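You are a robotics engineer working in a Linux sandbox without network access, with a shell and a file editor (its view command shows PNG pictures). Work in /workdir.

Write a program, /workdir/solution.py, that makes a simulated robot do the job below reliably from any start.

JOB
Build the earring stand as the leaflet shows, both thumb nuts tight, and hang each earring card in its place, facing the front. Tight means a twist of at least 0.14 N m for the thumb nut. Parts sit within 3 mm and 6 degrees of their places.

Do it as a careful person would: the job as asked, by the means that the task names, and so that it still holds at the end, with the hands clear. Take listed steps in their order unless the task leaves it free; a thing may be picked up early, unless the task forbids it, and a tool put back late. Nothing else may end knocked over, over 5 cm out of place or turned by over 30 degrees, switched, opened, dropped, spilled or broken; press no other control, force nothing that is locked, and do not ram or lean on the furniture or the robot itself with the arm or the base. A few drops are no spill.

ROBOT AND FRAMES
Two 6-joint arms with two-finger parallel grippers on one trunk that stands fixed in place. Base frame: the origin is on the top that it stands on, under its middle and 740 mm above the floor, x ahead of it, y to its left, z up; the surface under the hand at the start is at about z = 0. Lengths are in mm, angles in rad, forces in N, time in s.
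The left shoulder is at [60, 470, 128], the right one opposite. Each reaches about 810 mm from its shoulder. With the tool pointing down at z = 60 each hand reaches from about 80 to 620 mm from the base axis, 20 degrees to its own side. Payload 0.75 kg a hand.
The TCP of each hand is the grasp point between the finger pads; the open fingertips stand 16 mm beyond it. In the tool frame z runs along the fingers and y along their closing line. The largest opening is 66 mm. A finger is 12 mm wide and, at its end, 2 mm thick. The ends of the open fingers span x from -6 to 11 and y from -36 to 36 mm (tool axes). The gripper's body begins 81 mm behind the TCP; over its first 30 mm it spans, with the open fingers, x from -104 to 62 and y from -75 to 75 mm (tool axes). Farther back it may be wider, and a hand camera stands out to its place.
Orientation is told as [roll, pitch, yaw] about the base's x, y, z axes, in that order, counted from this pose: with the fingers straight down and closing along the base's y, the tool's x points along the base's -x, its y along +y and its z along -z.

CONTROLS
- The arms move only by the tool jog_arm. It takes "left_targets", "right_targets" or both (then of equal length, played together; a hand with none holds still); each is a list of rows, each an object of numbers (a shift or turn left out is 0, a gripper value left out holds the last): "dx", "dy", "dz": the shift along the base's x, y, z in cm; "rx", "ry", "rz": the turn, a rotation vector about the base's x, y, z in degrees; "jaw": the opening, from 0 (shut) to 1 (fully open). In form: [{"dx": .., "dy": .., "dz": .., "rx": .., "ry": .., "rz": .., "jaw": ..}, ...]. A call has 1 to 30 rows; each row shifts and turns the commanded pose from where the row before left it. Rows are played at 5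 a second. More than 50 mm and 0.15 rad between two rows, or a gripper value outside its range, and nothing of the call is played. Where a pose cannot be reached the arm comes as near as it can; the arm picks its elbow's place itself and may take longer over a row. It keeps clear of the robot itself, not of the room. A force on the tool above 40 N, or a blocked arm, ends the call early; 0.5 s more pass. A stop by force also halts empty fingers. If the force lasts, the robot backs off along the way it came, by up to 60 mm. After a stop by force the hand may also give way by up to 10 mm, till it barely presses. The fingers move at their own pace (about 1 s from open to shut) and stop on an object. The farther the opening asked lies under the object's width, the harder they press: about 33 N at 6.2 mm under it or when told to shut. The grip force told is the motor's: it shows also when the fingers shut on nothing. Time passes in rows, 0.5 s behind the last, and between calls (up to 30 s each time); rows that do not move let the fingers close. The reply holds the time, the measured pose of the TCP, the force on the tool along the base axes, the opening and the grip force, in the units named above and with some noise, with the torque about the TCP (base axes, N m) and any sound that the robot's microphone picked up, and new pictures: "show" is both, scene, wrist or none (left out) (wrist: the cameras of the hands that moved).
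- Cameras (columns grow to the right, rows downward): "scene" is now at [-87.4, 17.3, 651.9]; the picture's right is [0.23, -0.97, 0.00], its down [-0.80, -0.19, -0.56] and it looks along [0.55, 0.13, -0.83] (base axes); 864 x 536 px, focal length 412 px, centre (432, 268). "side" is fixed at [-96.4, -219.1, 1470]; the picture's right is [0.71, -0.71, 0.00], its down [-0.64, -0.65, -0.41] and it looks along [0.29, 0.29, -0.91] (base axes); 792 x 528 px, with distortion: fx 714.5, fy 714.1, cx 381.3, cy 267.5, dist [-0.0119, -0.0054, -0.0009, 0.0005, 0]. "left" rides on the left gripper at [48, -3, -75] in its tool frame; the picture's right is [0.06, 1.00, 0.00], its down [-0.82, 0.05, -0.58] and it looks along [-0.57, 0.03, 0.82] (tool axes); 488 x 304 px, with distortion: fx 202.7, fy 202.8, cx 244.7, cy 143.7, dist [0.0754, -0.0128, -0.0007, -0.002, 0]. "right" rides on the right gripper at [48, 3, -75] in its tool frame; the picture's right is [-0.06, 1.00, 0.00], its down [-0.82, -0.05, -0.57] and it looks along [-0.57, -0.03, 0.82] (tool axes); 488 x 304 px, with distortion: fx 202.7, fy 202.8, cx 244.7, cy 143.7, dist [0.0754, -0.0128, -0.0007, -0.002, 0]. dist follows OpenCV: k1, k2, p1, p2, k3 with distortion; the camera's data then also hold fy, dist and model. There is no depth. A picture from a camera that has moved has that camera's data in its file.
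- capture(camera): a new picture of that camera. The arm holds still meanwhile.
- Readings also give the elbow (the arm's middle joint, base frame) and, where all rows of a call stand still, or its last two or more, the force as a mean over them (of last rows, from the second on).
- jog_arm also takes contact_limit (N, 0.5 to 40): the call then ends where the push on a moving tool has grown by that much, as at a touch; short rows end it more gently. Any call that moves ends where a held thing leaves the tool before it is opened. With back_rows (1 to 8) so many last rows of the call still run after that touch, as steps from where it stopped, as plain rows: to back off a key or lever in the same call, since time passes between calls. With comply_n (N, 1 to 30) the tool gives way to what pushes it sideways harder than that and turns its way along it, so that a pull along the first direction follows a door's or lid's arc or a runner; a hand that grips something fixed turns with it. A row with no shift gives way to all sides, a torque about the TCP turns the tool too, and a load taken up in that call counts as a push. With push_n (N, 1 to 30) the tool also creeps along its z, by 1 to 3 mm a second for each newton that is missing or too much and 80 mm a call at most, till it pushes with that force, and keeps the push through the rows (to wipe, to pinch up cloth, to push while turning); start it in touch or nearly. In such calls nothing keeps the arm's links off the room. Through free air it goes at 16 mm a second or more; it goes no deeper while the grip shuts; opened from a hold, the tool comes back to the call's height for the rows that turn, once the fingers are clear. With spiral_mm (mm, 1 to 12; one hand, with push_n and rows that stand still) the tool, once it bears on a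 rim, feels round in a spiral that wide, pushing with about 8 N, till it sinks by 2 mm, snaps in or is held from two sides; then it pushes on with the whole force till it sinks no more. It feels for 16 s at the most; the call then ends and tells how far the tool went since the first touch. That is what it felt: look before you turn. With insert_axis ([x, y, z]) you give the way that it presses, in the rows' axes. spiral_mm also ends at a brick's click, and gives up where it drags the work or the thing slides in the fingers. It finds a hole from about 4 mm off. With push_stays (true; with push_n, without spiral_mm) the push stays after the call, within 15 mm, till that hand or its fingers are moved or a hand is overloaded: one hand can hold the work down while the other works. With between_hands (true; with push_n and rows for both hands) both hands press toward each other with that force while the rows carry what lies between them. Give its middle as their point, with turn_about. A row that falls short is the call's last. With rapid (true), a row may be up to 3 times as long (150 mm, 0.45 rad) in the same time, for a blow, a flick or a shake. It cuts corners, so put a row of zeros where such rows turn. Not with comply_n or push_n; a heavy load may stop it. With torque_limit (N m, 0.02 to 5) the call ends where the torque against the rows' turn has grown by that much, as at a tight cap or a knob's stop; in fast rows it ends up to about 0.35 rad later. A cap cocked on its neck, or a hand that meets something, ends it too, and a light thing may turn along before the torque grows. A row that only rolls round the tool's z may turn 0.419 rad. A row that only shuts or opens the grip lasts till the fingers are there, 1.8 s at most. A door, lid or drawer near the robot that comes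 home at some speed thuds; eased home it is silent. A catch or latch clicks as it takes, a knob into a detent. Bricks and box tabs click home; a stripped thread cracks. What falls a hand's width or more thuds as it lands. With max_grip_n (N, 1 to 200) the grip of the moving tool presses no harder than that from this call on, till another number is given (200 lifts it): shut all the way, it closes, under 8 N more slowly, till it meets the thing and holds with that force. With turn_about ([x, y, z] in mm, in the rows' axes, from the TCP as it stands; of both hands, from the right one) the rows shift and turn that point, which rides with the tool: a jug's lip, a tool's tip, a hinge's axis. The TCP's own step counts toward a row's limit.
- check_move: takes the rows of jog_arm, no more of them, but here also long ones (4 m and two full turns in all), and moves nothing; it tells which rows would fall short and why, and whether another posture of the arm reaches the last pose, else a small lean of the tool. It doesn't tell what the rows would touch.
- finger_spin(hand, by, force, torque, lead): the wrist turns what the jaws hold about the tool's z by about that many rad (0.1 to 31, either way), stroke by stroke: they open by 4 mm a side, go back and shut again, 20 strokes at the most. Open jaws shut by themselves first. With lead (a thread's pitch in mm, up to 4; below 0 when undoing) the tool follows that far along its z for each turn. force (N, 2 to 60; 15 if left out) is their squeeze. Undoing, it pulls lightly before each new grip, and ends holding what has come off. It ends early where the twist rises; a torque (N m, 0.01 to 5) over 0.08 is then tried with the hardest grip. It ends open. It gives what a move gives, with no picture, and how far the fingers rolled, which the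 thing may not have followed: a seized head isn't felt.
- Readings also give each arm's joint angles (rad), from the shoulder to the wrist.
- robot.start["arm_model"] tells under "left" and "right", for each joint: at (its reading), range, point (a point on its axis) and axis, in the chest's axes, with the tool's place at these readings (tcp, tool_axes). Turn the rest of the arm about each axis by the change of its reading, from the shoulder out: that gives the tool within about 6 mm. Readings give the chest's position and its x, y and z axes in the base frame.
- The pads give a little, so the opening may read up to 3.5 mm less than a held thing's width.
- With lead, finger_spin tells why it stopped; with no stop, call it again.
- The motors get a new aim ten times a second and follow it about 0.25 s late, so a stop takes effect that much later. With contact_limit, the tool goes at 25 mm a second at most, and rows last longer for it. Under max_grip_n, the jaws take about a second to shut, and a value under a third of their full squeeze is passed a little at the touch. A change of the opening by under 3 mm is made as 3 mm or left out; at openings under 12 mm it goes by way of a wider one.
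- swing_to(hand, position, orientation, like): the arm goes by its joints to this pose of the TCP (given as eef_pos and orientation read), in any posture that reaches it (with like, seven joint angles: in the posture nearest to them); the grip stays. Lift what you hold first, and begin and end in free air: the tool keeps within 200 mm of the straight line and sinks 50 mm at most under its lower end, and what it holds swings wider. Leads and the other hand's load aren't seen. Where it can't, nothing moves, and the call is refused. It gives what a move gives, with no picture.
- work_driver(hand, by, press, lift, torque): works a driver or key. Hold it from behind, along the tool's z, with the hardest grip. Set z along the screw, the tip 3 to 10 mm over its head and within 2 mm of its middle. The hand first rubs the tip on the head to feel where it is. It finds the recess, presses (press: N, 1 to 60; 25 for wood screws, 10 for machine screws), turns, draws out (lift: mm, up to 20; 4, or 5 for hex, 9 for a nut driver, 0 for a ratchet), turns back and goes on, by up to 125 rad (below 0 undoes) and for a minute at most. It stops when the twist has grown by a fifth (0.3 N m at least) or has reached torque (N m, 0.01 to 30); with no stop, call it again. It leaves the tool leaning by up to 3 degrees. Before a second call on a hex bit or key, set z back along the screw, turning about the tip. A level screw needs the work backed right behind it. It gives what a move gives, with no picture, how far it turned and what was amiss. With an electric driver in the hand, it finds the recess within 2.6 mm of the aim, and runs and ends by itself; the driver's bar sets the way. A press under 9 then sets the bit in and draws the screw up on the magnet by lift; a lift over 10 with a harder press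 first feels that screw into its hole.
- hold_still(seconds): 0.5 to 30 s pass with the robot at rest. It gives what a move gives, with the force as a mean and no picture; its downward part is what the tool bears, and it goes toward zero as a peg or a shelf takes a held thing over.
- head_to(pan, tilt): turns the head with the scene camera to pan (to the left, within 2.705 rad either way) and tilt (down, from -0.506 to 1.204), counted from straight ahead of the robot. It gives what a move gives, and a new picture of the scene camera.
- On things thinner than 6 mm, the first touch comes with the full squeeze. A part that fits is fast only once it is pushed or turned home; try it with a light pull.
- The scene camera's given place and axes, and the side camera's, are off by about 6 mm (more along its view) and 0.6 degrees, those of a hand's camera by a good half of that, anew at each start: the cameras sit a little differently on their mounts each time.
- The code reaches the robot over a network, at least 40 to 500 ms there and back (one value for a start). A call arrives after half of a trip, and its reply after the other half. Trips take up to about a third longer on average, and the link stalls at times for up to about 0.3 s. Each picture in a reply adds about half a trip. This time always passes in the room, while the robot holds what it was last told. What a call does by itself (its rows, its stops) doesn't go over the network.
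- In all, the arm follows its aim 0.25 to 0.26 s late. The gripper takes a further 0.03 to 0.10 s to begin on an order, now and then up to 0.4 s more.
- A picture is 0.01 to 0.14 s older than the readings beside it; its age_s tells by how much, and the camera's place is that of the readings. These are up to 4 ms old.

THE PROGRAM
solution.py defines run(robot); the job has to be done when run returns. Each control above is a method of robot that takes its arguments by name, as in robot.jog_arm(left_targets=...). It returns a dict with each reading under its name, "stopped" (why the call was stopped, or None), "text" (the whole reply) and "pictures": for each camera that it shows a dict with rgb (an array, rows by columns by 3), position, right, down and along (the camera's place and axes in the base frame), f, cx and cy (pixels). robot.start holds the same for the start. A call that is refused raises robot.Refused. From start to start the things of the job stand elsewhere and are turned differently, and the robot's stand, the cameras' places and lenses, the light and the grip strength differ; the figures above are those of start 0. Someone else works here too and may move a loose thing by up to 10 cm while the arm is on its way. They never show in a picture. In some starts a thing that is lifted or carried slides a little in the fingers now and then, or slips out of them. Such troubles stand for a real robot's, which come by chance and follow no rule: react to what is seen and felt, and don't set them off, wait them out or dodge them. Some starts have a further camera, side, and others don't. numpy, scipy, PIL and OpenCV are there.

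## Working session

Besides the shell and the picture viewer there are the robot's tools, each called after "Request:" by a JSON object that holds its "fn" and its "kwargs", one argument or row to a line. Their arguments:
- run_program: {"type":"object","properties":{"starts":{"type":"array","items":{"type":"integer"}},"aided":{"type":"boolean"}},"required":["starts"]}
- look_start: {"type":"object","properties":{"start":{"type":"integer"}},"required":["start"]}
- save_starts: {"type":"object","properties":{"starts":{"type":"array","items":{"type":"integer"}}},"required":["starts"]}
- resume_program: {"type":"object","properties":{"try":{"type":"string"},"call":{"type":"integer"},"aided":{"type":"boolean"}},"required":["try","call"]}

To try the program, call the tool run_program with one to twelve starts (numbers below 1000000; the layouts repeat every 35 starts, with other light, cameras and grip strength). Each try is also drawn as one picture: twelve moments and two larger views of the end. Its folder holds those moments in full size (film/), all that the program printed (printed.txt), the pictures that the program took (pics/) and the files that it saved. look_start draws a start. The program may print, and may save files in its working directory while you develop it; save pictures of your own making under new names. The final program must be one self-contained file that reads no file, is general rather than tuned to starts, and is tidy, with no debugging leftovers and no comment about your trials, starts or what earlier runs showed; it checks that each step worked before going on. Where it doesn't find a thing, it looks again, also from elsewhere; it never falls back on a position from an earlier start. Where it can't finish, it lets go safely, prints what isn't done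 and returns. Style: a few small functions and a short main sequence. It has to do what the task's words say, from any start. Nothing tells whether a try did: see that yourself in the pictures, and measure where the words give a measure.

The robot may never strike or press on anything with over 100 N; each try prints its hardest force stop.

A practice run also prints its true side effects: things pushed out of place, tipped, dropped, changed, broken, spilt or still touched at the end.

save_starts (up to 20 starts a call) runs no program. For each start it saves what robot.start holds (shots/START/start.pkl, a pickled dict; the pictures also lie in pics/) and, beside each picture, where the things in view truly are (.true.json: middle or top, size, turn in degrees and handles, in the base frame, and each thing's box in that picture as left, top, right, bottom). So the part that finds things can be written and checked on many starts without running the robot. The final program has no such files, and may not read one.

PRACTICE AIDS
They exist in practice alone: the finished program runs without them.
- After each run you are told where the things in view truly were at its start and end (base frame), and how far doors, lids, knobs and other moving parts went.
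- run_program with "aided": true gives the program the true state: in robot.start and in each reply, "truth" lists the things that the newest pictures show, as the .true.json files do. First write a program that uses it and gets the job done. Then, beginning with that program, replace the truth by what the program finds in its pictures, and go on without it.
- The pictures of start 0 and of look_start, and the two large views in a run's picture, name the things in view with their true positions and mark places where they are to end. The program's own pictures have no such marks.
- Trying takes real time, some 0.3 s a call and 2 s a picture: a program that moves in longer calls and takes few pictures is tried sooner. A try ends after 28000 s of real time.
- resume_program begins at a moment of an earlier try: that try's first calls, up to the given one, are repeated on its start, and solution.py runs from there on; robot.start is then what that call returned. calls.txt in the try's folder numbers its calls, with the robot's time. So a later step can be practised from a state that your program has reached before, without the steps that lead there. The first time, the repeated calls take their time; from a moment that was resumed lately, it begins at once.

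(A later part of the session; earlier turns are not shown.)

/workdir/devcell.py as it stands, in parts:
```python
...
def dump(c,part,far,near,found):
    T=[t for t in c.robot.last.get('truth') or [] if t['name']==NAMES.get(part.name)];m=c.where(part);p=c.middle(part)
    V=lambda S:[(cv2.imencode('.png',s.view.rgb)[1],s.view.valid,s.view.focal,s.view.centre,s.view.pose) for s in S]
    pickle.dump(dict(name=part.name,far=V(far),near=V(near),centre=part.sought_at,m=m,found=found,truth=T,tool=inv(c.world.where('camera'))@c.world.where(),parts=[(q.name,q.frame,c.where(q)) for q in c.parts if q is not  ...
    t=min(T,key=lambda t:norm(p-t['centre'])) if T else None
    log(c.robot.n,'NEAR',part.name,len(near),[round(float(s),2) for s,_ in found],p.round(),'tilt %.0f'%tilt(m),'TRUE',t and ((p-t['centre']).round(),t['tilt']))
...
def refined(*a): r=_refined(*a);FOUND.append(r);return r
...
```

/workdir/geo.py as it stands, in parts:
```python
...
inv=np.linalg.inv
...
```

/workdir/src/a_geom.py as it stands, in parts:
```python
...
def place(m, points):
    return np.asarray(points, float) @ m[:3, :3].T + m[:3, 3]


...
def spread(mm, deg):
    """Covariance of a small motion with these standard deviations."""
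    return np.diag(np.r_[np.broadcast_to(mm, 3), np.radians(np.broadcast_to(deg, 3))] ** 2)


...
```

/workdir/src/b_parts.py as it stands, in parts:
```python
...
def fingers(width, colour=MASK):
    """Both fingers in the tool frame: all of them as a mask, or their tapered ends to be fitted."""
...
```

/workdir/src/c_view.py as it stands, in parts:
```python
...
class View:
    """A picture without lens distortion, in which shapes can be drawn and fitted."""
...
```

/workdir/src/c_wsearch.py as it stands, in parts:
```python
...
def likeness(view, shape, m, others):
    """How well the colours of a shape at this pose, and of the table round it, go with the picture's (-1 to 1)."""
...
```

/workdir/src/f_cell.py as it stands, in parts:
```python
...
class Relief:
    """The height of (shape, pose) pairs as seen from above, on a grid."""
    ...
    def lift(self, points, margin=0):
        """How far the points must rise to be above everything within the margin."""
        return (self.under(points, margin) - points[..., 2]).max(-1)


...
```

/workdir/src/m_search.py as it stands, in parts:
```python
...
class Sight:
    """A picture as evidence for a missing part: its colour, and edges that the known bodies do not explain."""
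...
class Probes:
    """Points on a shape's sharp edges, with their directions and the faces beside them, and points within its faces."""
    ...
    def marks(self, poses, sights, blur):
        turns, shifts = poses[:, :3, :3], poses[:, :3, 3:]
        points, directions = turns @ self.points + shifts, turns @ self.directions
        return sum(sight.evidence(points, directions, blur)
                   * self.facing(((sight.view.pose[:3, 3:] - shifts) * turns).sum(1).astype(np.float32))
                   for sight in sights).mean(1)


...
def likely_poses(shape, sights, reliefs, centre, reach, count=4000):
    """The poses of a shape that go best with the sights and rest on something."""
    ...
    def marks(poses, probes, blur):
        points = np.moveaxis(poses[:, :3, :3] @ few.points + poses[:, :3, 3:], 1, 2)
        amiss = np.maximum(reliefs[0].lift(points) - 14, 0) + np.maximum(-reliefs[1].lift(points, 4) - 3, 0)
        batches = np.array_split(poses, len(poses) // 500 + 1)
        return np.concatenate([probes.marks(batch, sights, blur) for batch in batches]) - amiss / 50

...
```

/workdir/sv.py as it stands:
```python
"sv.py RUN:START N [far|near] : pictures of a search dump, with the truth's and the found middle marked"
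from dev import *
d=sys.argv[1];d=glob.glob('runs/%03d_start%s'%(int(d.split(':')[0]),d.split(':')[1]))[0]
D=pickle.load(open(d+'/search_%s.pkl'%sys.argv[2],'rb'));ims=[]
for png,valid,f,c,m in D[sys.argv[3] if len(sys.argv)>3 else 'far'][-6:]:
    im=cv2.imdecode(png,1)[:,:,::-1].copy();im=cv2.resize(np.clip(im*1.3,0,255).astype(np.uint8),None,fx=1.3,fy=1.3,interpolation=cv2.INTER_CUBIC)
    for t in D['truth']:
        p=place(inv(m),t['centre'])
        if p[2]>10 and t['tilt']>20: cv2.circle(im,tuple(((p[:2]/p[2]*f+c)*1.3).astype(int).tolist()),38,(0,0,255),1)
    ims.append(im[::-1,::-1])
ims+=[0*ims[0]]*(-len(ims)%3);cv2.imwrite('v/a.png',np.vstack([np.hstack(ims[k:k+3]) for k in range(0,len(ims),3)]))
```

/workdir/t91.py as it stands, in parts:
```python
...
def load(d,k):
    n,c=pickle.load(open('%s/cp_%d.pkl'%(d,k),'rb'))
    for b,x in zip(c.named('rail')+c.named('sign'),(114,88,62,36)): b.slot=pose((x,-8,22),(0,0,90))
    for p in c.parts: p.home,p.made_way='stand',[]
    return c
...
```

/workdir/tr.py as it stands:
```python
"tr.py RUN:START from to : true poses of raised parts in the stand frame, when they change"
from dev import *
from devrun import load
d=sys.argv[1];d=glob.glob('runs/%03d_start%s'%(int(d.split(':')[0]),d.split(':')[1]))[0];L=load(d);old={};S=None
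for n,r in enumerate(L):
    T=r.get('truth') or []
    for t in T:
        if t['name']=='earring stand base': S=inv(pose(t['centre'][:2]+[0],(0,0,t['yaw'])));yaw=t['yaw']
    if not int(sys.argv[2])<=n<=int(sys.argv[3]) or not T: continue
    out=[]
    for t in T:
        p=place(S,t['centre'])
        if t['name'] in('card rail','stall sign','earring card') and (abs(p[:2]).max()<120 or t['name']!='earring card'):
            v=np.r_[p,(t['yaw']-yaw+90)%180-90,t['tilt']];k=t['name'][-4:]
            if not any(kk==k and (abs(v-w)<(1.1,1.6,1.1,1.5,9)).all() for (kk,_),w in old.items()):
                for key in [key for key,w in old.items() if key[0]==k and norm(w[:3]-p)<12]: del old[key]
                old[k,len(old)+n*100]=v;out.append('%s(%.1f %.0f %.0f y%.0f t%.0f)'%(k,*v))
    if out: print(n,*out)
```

View /workdir/v/a.png

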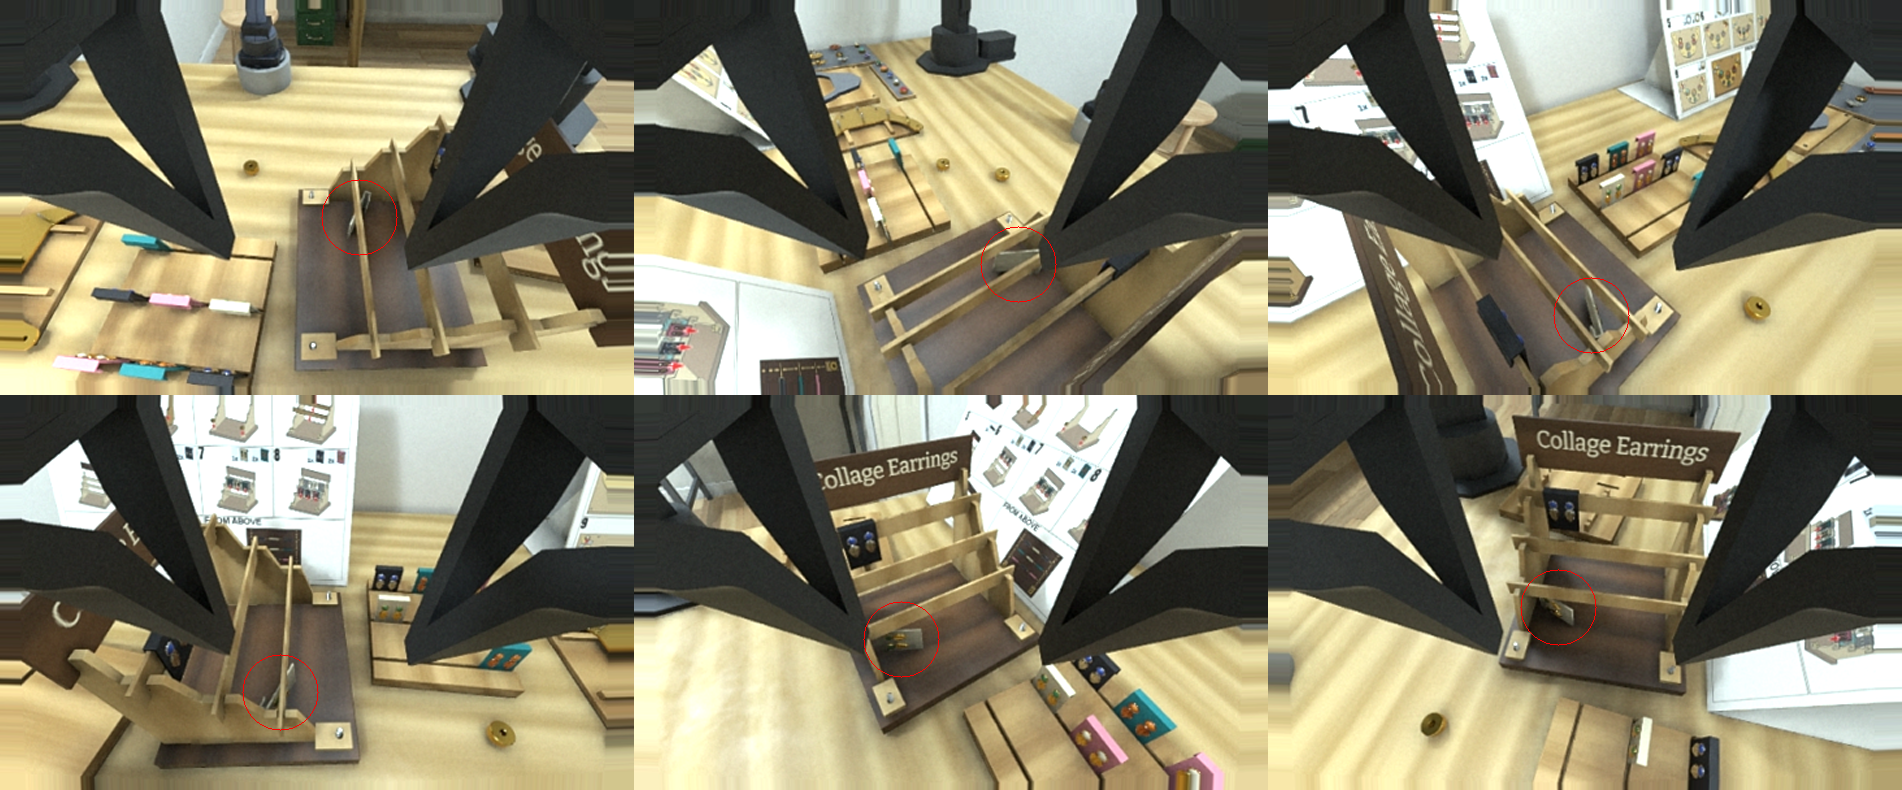

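```bash
cd /workdir
grep -l "likely_poses" *.py; sed -n 1,60p src/c_view.py; ls runs/*/search_*.pkl | wc -l
```

```text
solution_041.py
solution_047.py
solution_051.py
t31.py
# ---------------------------------------------------------------- pictures

class View:
    """A picture without lens distortion, in which shapes can be drawn and fitted."""

    def __init__(self, picture):
        self.focal = np.array([picture["f"], picture.get("fy", picture["f"])])
        self.centre = np.array([picture["cx"], picture["cy"]])
        k = np.diag([*self.focal, 1.])
        k[:2, 2] = self.centre
        self.size = np.array(picture["rgb"].shape[1::-1])
        maps = cv2.initUndistortRectifyMap(k, np.array(picture.get("dist", np.zeros(5)), float), None, k,
                                           tuple(self.size), cv2.CV_32FC1)
        self.rgb = cv2.remap(picture["rgb"], *maps, cv2.INTER_CUBIC, borderMode=cv2.BORDER_REPLICATE)
        self.valid = ((maps[0] > 2) & (maps[0] < self.size[0] - 3) & (maps[1] > 2) & (maps[1] < self.size[1] - 3))
        self.light = self.rgb.astype(np.float32) + 18
        u, _, v = np.linalg.svd(np.c_[picture["right"], picture["down"], picture["along"]])
        self.pose = np.eye(4)
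        self.pose[:3, :3], self.pose[:3, 3] = u @ v, picture["position"]

    def pixels(self, points):
        return points[..., :2] / np.maximum(points[..., 2:], 1e-3) * self.focal + self.centre

    def rays(self, uv):
        xy = (np.asarray(uv, float) - self.centre) / self.focal
        return np.concatenate([xy, np.ones_like(xy[..., :1])], -1)

    def sample(self, image, uv):
        uv = uv.astype(np.float32)
        return cv2.remap(image, uv[..., 0], uv[..., 1], cv2.INTER_LINEAR, borderMode=cv2.BORDER_REPLICATE)

    def lookup(self, image, uv):
        u, v = np.moveaxis(np.clip(np.rint(uv), 0, self.size - 1).astype(int), -1, 0)
        return image[v, u]

    def draw(self, bodies):
        """For (shape, pose in the camera frame) pairs: the face seen in each pixel, and for each
        face its body, its plane (dotted with a ray it gives 1 / depth) and its expected log colour."""
        w, h = self.size
        face, near = np.zeros((h, w), int), np.zeros((h, w), np.float32)
        body, planes, colours = [-1], [np.zeros(3)], [TABLE]
        xs, ys = (np.arange(w) - self.centre[0]) / self.focal[0], (np.arange(h) - self.centre[1]) / self.focal[1]
        for k, (shape, m) in enumerate(bodies):
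            for corners, normal, colour in shape.faces:
                n = m[:3, :3] @ normal
                corners = place(m, corners)
                offset = n @ corners[0]
                if offset > -1e-3 or corners[:, 2].max() < NEAR:
                    continue
                uv = self.pixels(clip_near(corners))
                (x0, y0), (x1, y1) = np.clip([uv.min(0), uv.max(0) + 2], 0, self.size).astype(int)
                if x1 <= x0 or y1 <= y0:
                    continue
                inside = np.zeros((y1 - y0, x1 - x0), np.uint8)
                cv2.fillPoly(inside, [np.rint((uv - (x0, y0)) * 16).astype(np.int32)], 1, shift=4)
                plane = n / offset
                here = plane[0] * xs[x0:x1] + plane[1] * ys[y0:y1, None] + plane[2]
                here = np.minimum(here, 1 / max(corners[:, 2].min(), NEAR))
                front = (inside > 0) & (here > near[y0:y1, x0:x1])
                near[y0:y1, x0:x1][front], face[y0:y1, x0:x1][front] = here[front], len(body)
176
```

```bash
cd /workdir; for s in 81 91 92 93; do echo "== $s"; grep -E "PLAN|MOVE |HOLD|NEAR|Trouble|HOOKED" runs/053_start$s/log.txt | sed -E 's/np.float64//g; s/\[([0-9.-]+, ){3,}[0-9.-]+\]/../' | cut -c1-200 | head -12; done; grep -hE "^[0-9]+ FAR" runs/053_start{93,91,41,83,87,78,90,84}/log.txt | cut -c1-60 | head -0
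cat > t92.py <<'X'
"offline: wide search on saved views; t92.py RUN:START:N ..."
from dev import *
import dev
SH={'base':BASE,'rack':RACK,'tray':TRAY,'side':SIDE,'rail':RAIL,'sign':SIGN,'nut':NUT,'leaflet':LEAFLET,'vise':WRIST,**CARDS}
def view(png,valid,f,c,m):
    v=View.__new__(View);v.rgb=cv2.imdecode(png,1);v.valid,v.focal,v.centre,v.pose=valid,f,c,m;v.size=np.array(v.rgb.shape[1::-1]);v.light=v.rgb.astype(np.float32)+18;return v
def case(key):
    r,s,n=key.split(':');return pickle.load(open('runs/%03d_start%s/search_%s.pkl'%(int(r),s,n),'rb'))
def sights(D,views):
    out=[]
    for V in views:
        v=view(*V);out.append(Sight(v,[(fingers(66),D['tool'])]+[(SH[n],inv(v.pose)@m) for n,f,m in D['parts']],SH[D['name']].faces[0][2]))
    return out
def reliefs(D):
    return [Relief([(SH[n],m) for n,f,m in D['parts'] if n in keep]) for keep in (('base','rack','tray'),set(SH)-{'vise'})]
if __name__=='__main__':
    for key in sys.argv[1:]:
        key,_,tr=key.partition('=');D=case(key);shape=SH[D['name']];true=case(':'.join(key.split(':')[:2]+[tr]))['m'] if tr else D['m'];S=sights(D,D['far'][:6]);t=time.time()
        G=likely_poses(shape,S,reliefs(D),D['centre'],180);t=time.time()-t
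        P=Probes(shape,180);mk=lambda m:P.marks(np.float32([m]),S,1)[0]
        R=[refined(shape,m,S) for m in G];d=[norm(place(m,shape.middle)-place(true,shape.middle)) for m in G];k=np.argmax([r[0] for r in R])
        print(key,'%.0fs'%t,'OK ' if d[k]<15 else 'BAD','true mark %.2f fit %.2f'%(mk(true),refined(shape,true,S)[0]),' | ',' '.join('%s%.2f/%.2f'%('*'*int(a<15),mk(m),r[0]) for a,m,r in list(zip(d,G,R))[:6]),flush=True)
X
export OMP_NUM_THREADS=1 OPENBLAS_NUM_THREADS=1; (python3 t92.py 53:41:207=364 53:41:332=364 53:83:250 53:87:265 53:78:268 > /tmp/a.txt 2>&1 &); python3 t92.py 53:90:405 53:84:175 53:85:209 53:93:158=181 53:91:165 53:81:168; cat /tmp/a.txt
```

```text
== 81
133 Trouble: injected drop
168 NEAR black 5 .. [367.  82.  14.] tilt 109 TRUE (array([-3., -2.,  1.]), 109)
168 PLAN for black at [-50.  93.  14.] z [-0.1  0.9 -0.3] y [-0.  -0.3 -0.9]
168 PLAN [] None ('pick', 36) 18s
183 HOLD 36 [ 0. -1. -3.] 19 82.04673367075462 ((2.036736730693573), -90)
192 Trouble: the black is not between the fingers
227 NEAR black 5 .. [368.  81.  14.] tilt 108 TRUE (array([-2., -4.,  1.]), 109)
227 PLAN for black at [-51.  94.  14.] z [-0.1  0.9 -0.3] y [-0.  -0.3 -1. ]
227 PLAN [] None ('pick', 36) 17s
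242 HOLD 36 [ 0. -1. -3.] 18 67.19916402892628 ((2.036736730693573), -90)
252 Trouble: the black is not between the fingers
== 91
157 HOOKED
165 NEAR cream 0 .. [546. -43. 143.] tilt 54 TRUE (array([ 77., -31., 112.]), 2)
== 92
301 Trouble: a move was cut short: stopped in row 10 (left hand): the held thing left the tool; the commanded pose is now the measured one
325 NEAR teal 3 .. [436. -33.  31.] tilt 2 TRUE (array([-3.,  1., -0.]), 0)
332 Trouble: the hand is blocked
== 93
143 HOOKED
158 NEAR black 1 .. [ 15. -15.  22.] tilt 119 TRUE (array([-217.,   25.,   -9.]), 4)
181 NEAR black 5 .. [266. 198.   9.] tilt 97 TRUE (array([-18., 175., -22.]), 4)
181 PLAN for black at [81.  7.  9.] z [ 1.   0.  -0.1] y [0.1 0.  1. ]
181 Trouble: the black lies where it cannot be gripped
53:90:405 88s OK  true mark 0.08 fit 0.97  |  *0.17/0.92 *0.16/0.94 *0.16/0.90 *0.15/0.97 *0.14/0.48 *0.13/0.47
53:84:175 87s OK  true mark 0.51 fit 1.32  |  *0.70/1.32 *0.66/1.34 *0.64/0.83 0.58/0.41 *0.54/1.11 *0.53/1.14
53:85:209 90s OK  true mark 0.43 fit 1.18  |  *0.48/1.16 *0.47/1.12 *0.43/0.75 *0.41/0.70 *0.27/0.46 *0.26/0.56
53:93:158 88s BAD true mark 0.01 fit 0.90  |  0.22/0.50 0.21/0.23 0.19/0.43 0.19/0.33 0.18/0.36 0.18/0.40
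53:91:165 84s OK  true mark 0.27 fit 0.32  |  *0.37/0.44 *0.36/0.26 *0.36/0.34 *0.35/0.31 *0.35/0.28 *0.34/0.39
53:81:168 84s OK  true mark 0.59 fit 1.27  |  *0.68/1.04 *0.65/0.79 *0.65/1.27 *0.65/0.79 *0.63/1.23 *0.50/0.78
53:41:207 89s BAD true mark 0.02 fit 0.98  |  0.26/0.57 0.24/0.46 0.22/0.29 0.21/0.30 0.21/0.35 0.21/0.33
53:41:332 89s BAD true mark 0.06 fit 1.13  |  0.44/0.26 0.43/0.20 0.41/0.25 0.40/0.17 0.40/0.17 0.39/0.24
53:83:250 89s BAD true mark 0.00 fit 0.84  |  0.08/0.40 *0.07/0.51 0.06/0.34 0.06/0.29 *0.05/0.36 0.05/0.54
53:87:265 89s OK  true mark 0.13 fit 1.02  |  0.29/0.26 0.29/0.40 0.28/0.32 0.26/0.46 0.26/0.10 0.25/0.09
53:78:268 86s OK  true mark 0.27 fit 0.83  |  *0.33/0.80 *0.31/0.70 *0.28/0.62 0.28/0.41 *0.27/0.50 *0.27/0.50
```

```bash
cd /workdir; cat > t93.py <<'X'
"offline: scores and point counts of the close looks, right and wrong"
from t92 import *
out=[]
F=sorted(glob.glob('runs/*/search_*.pkl'))[int(sys.argv[1])::2]
for f in F:
    D=pickle.load(open(f,'rb'))
    if not D['near'] or not D['truth'] or D['name']=='nut': continue
    shape,m=SH[D['name']],D['m'];p=place(m,shape.middle);err=min(norm(p-t['centre']) for t in D['truth']);sc=[];w=[]
    for V in D['near']:
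        v=view(*V);B=[(fingers(66),D['tool'])]+[(SH[n],inv(v.pose)@mm) for n,_,mm in D['parts']]
        ft=Fit(v,shape,inv(v.pose)@m,spread(1.5,1),B);sc.append(ft.share+likeness(v,shape,ft.pose,B));w.append(ft.count)
    deep=reliefs(D)[0].lift(place(m,shape.points))
    out.append((f[5:].replace('_start',':').replace('/search_',':')[:-4],D['name'],err,max(s for s,_ in D['found']),sum(w),len(w),deep))
pickle.dump(out,open('/tmp/t93_%s.pkl'%sys.argv[1],'wb'))
X
export OMP_NUM_THREADS=1 OPENBLAS_NUM_THREADS=1; python3 t93.py 0 & python3 t93.py 1; wait; python3 - <<'X'
import pickle,numpy as np
R=sorted(pickle.load(open('/tmp/t93_0.pkl','rb'))+pickle.load(open('/tmp/t93_1.pkl','rb')))
good=[r for r in R if r[2]<16];bad=[r for r in R if r[2]>=16]
print(len(good),len(bad))
f=lambda r:'%s %s e%.0f s%.2f n%d/%d d%.0f'%r
print('BAD');[print(f(r)) for r in sorted(bad,key=lambda r:-r[3])[:14]]
print('low score');[print(f(r)) for r in sorted(good,key=lambda r:r[3])[:12]]
print('low count');[print(f(r)) for r in sorted(good,key=lambda r:r[4])[:8]]
print('deep',[f(r) for r in sorted(good,key=lambda r:-r[6])[:10]])
X
```

```text
Traceback (most recent call last):
  File "/workdir/t93.py", line 10, in <module>
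    v=view(*V);B=[(fingers(66),D['tool'])]+[(SH[n],inv(v.pose)@mm) for n,_,mm in D['parts']]
  File "/workdir/t92.py", line 6, in view
    v=View.__new__(View);v.rgb=cv2.imdecode(png,1);v.valid,v.focal,v.centre,v.pose=valid,f,c,m;v.size=np.array(v.rgb.shape[1::-1]);v.light=v.rgb.astype(np.float32)+18;return v
                               ~~~~~~~~~~~~^^^^^^^
cv2.error: OpenCV(4.12.0) /io/opencv/modules/imgcodecs/src/loadsave.cpp:1268: error: (-215:Assertion failed) buf.checkVector(1, CV_8U) > 0 in function 'imdecode_'

Traceback (most recent call last):
  File "/workdir/t93.py", line 10, in <module>
    v=view(*V);B=[(fingers(66),D['tool'])]+[(SH[n],inv(v.pose)@mm) for n,_,mm in D['parts']]
  File "/workdir/t92.py", line 6, in view
    v=View.__new__(View);v.rgb=cv2.imdecode(png,1);v.valid,v.focal,v.centre,v.pose=valid,f,c,m;v.size=np.array(v.rgb.shape[1::-1]);v.light=v.rgb.astype(np.float32)+18;return v
                               ~~~~~~~~~~~~^^^^^^^
cv2.error: OpenCV(4.12.0) /io/opencv/modules/imgcodecs/src/loadsave.cpp:1268: error: (-215:Assertion failed) buf.checkVector(1, CV_8U) > 0 in function 'imdecode_'

Traceback (most recent call last):
  File "<stdin>", line 2, in <module>
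FileNotFoundError: [Errno 2] No such file or directory: '/tmp/t93_0.pkl'
```

```bash
cd /workdir; sed -i "s|sorted(glob.glob('runs/\*/search_\*.pkl'))|sorted(f for f in glob.glob('runs/*/search_*.pkl') if int(f[5:8])>=39)|" t93.py; sed -i "s|v.rgb=cv2.imdecode(png,1)|v.rgb=cv2.imdecode(png,1) if np.ndim(png)<3 else png|" t92.py;  export OMP_NUM_THREADS=1 OPENBLAS_NUM_THREADS=1; python3 t93.py 0 & python3 t93.py 1; wait; cat > /tmp/r93.py <<'X'
import pickle,numpy as np
R=sorted(pickle.load(open('/tmp/t93_0.pkl','rb'))+pickle.load(open('/tmp/t93_1.pkl','rb')))
good=[r for r in R if r[2]<16];bad=[r for r in R if r[2]>=16]
print(len(good),len(bad))
f=lambda r:'%s %s e%.0f s%.2f n%d/%d d%.0f'%r
print('BAD');[print(f(r)) for r in sorted(bad,key=lambda r:-r[3])[:12]]
print('low score');[print(f(r)) for r in sorted(good,key=lambda r:r[3])[:12]]
print('low count');[print(f(r)) for r in sorted(good,key=lambda r:r[4])[:6]]
print('deep',[f(r) for r in sorted(good,key=lambda r:-r[6])[:10]])
X
python3 /tmp/r93.py
```

```text
95 17
BAD
053:93:181 black e177 s1.34 n40/5 d15
045:12:679 black e115 s1.31 n176/5 d11
045:29:973 pink e61 s0.91 n120/5 d-47
045:12:624 black e39 s0.91 n339/5 d15
045:29:928 pink e37 s0.90 n55/5 d-24
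053:93:158 black e218 s0.82 n42/1 d-4
045:29:897 pink e372 s0.81 n141/5 d13
053:41:288 cream e80 s0.80 n367/5 d-1
045:12:538 black e334 s0.70 n350/5 d12
045:12:779 black e392 s0.64 n182/5 d-1
053:41:207 cream e55 s0.61 n262/5 d12
053:41:231 cream e84 s0.48 n343/5 d9
low score
045:12:594 black e8 s0.74 n134/5 d14
050:90:629 black e4 s0.86 n143/5 d-0
053:85:209 black e8 s0.86 n288/5 d0
053:85:233 black e8 s0.86 n287/5 d-1
053:85:257 black e7 s0.87 n285/5 d-0
053:85:290 black e7 s0.88 n295/5 d-0
050:90:559 black e4 s0.92 n144/5 d-1
050:90:524 black e3 s0.93 n144/5 d-0
050:90:594 black e3 s0.94 n139/5 d-0
053:83:415 teal e8 s0.94 n206/3 d1
053:78:268 teal e3 s0.96 n149/5 d-1
050:34:674 pink e5 s0.96 n276/5 d-0
low count
053:90:440 pink e3 s1.19 n116/5 d1
053:83:250 teal e6 s1.10 n122/5 d-0
053:90:475 pink e3 s1.06 n122/5 d0
053:90:510 pink e3 s1.05 n130/5 d-0
045:12:594 black e8 s0.74 n134/5 d14
053:90:405 pink e3 s1.17 n134/5 d0
deep ['045:12:594 black e8 s0.74 n134/5 d14', '039:42:808 black e3 s1.43 n281/5 d13', '039:42:846 black e3 s1.43 n283/5 d13', '039:38:737 teal e7 s1.38 n274/5 d13', '039:38:694 teal e7 s1.44 n274/5 d12', '039:42:526 cream e5 s1.51 n241/5 d12', '053:92:325 teal e3 s1.44 n171/3 d12', '039:45:555 teal e1 s1.50 n245/5 d12', '039:42:691 teal e5 s1.46 n259/5 d12', '039:44:436 black e4 s1.40 n252/5 d11']
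```

```bash
cd /workdir && wc -l src/*.py
```

```text
   136 src/a_geom.py
   102 src/b_parts.py
   185 src/c_view.py
    71 src/c_wsearch.py
   194 src/d_arm.py
    78 src/e_world.py
   254 src/f_cell.py
   103 src/g_survey.py
    45 src/h_sides.py
   124 src/i_nuts.py
   110 src/j_bars.py
    79 src/k_tray.py
   130 src/l_cards.py
   216 src/m_search.py
   119 src/n_vise.py
   215 src/o_reach.py
   168 src/p_main.py
  2329 total
```

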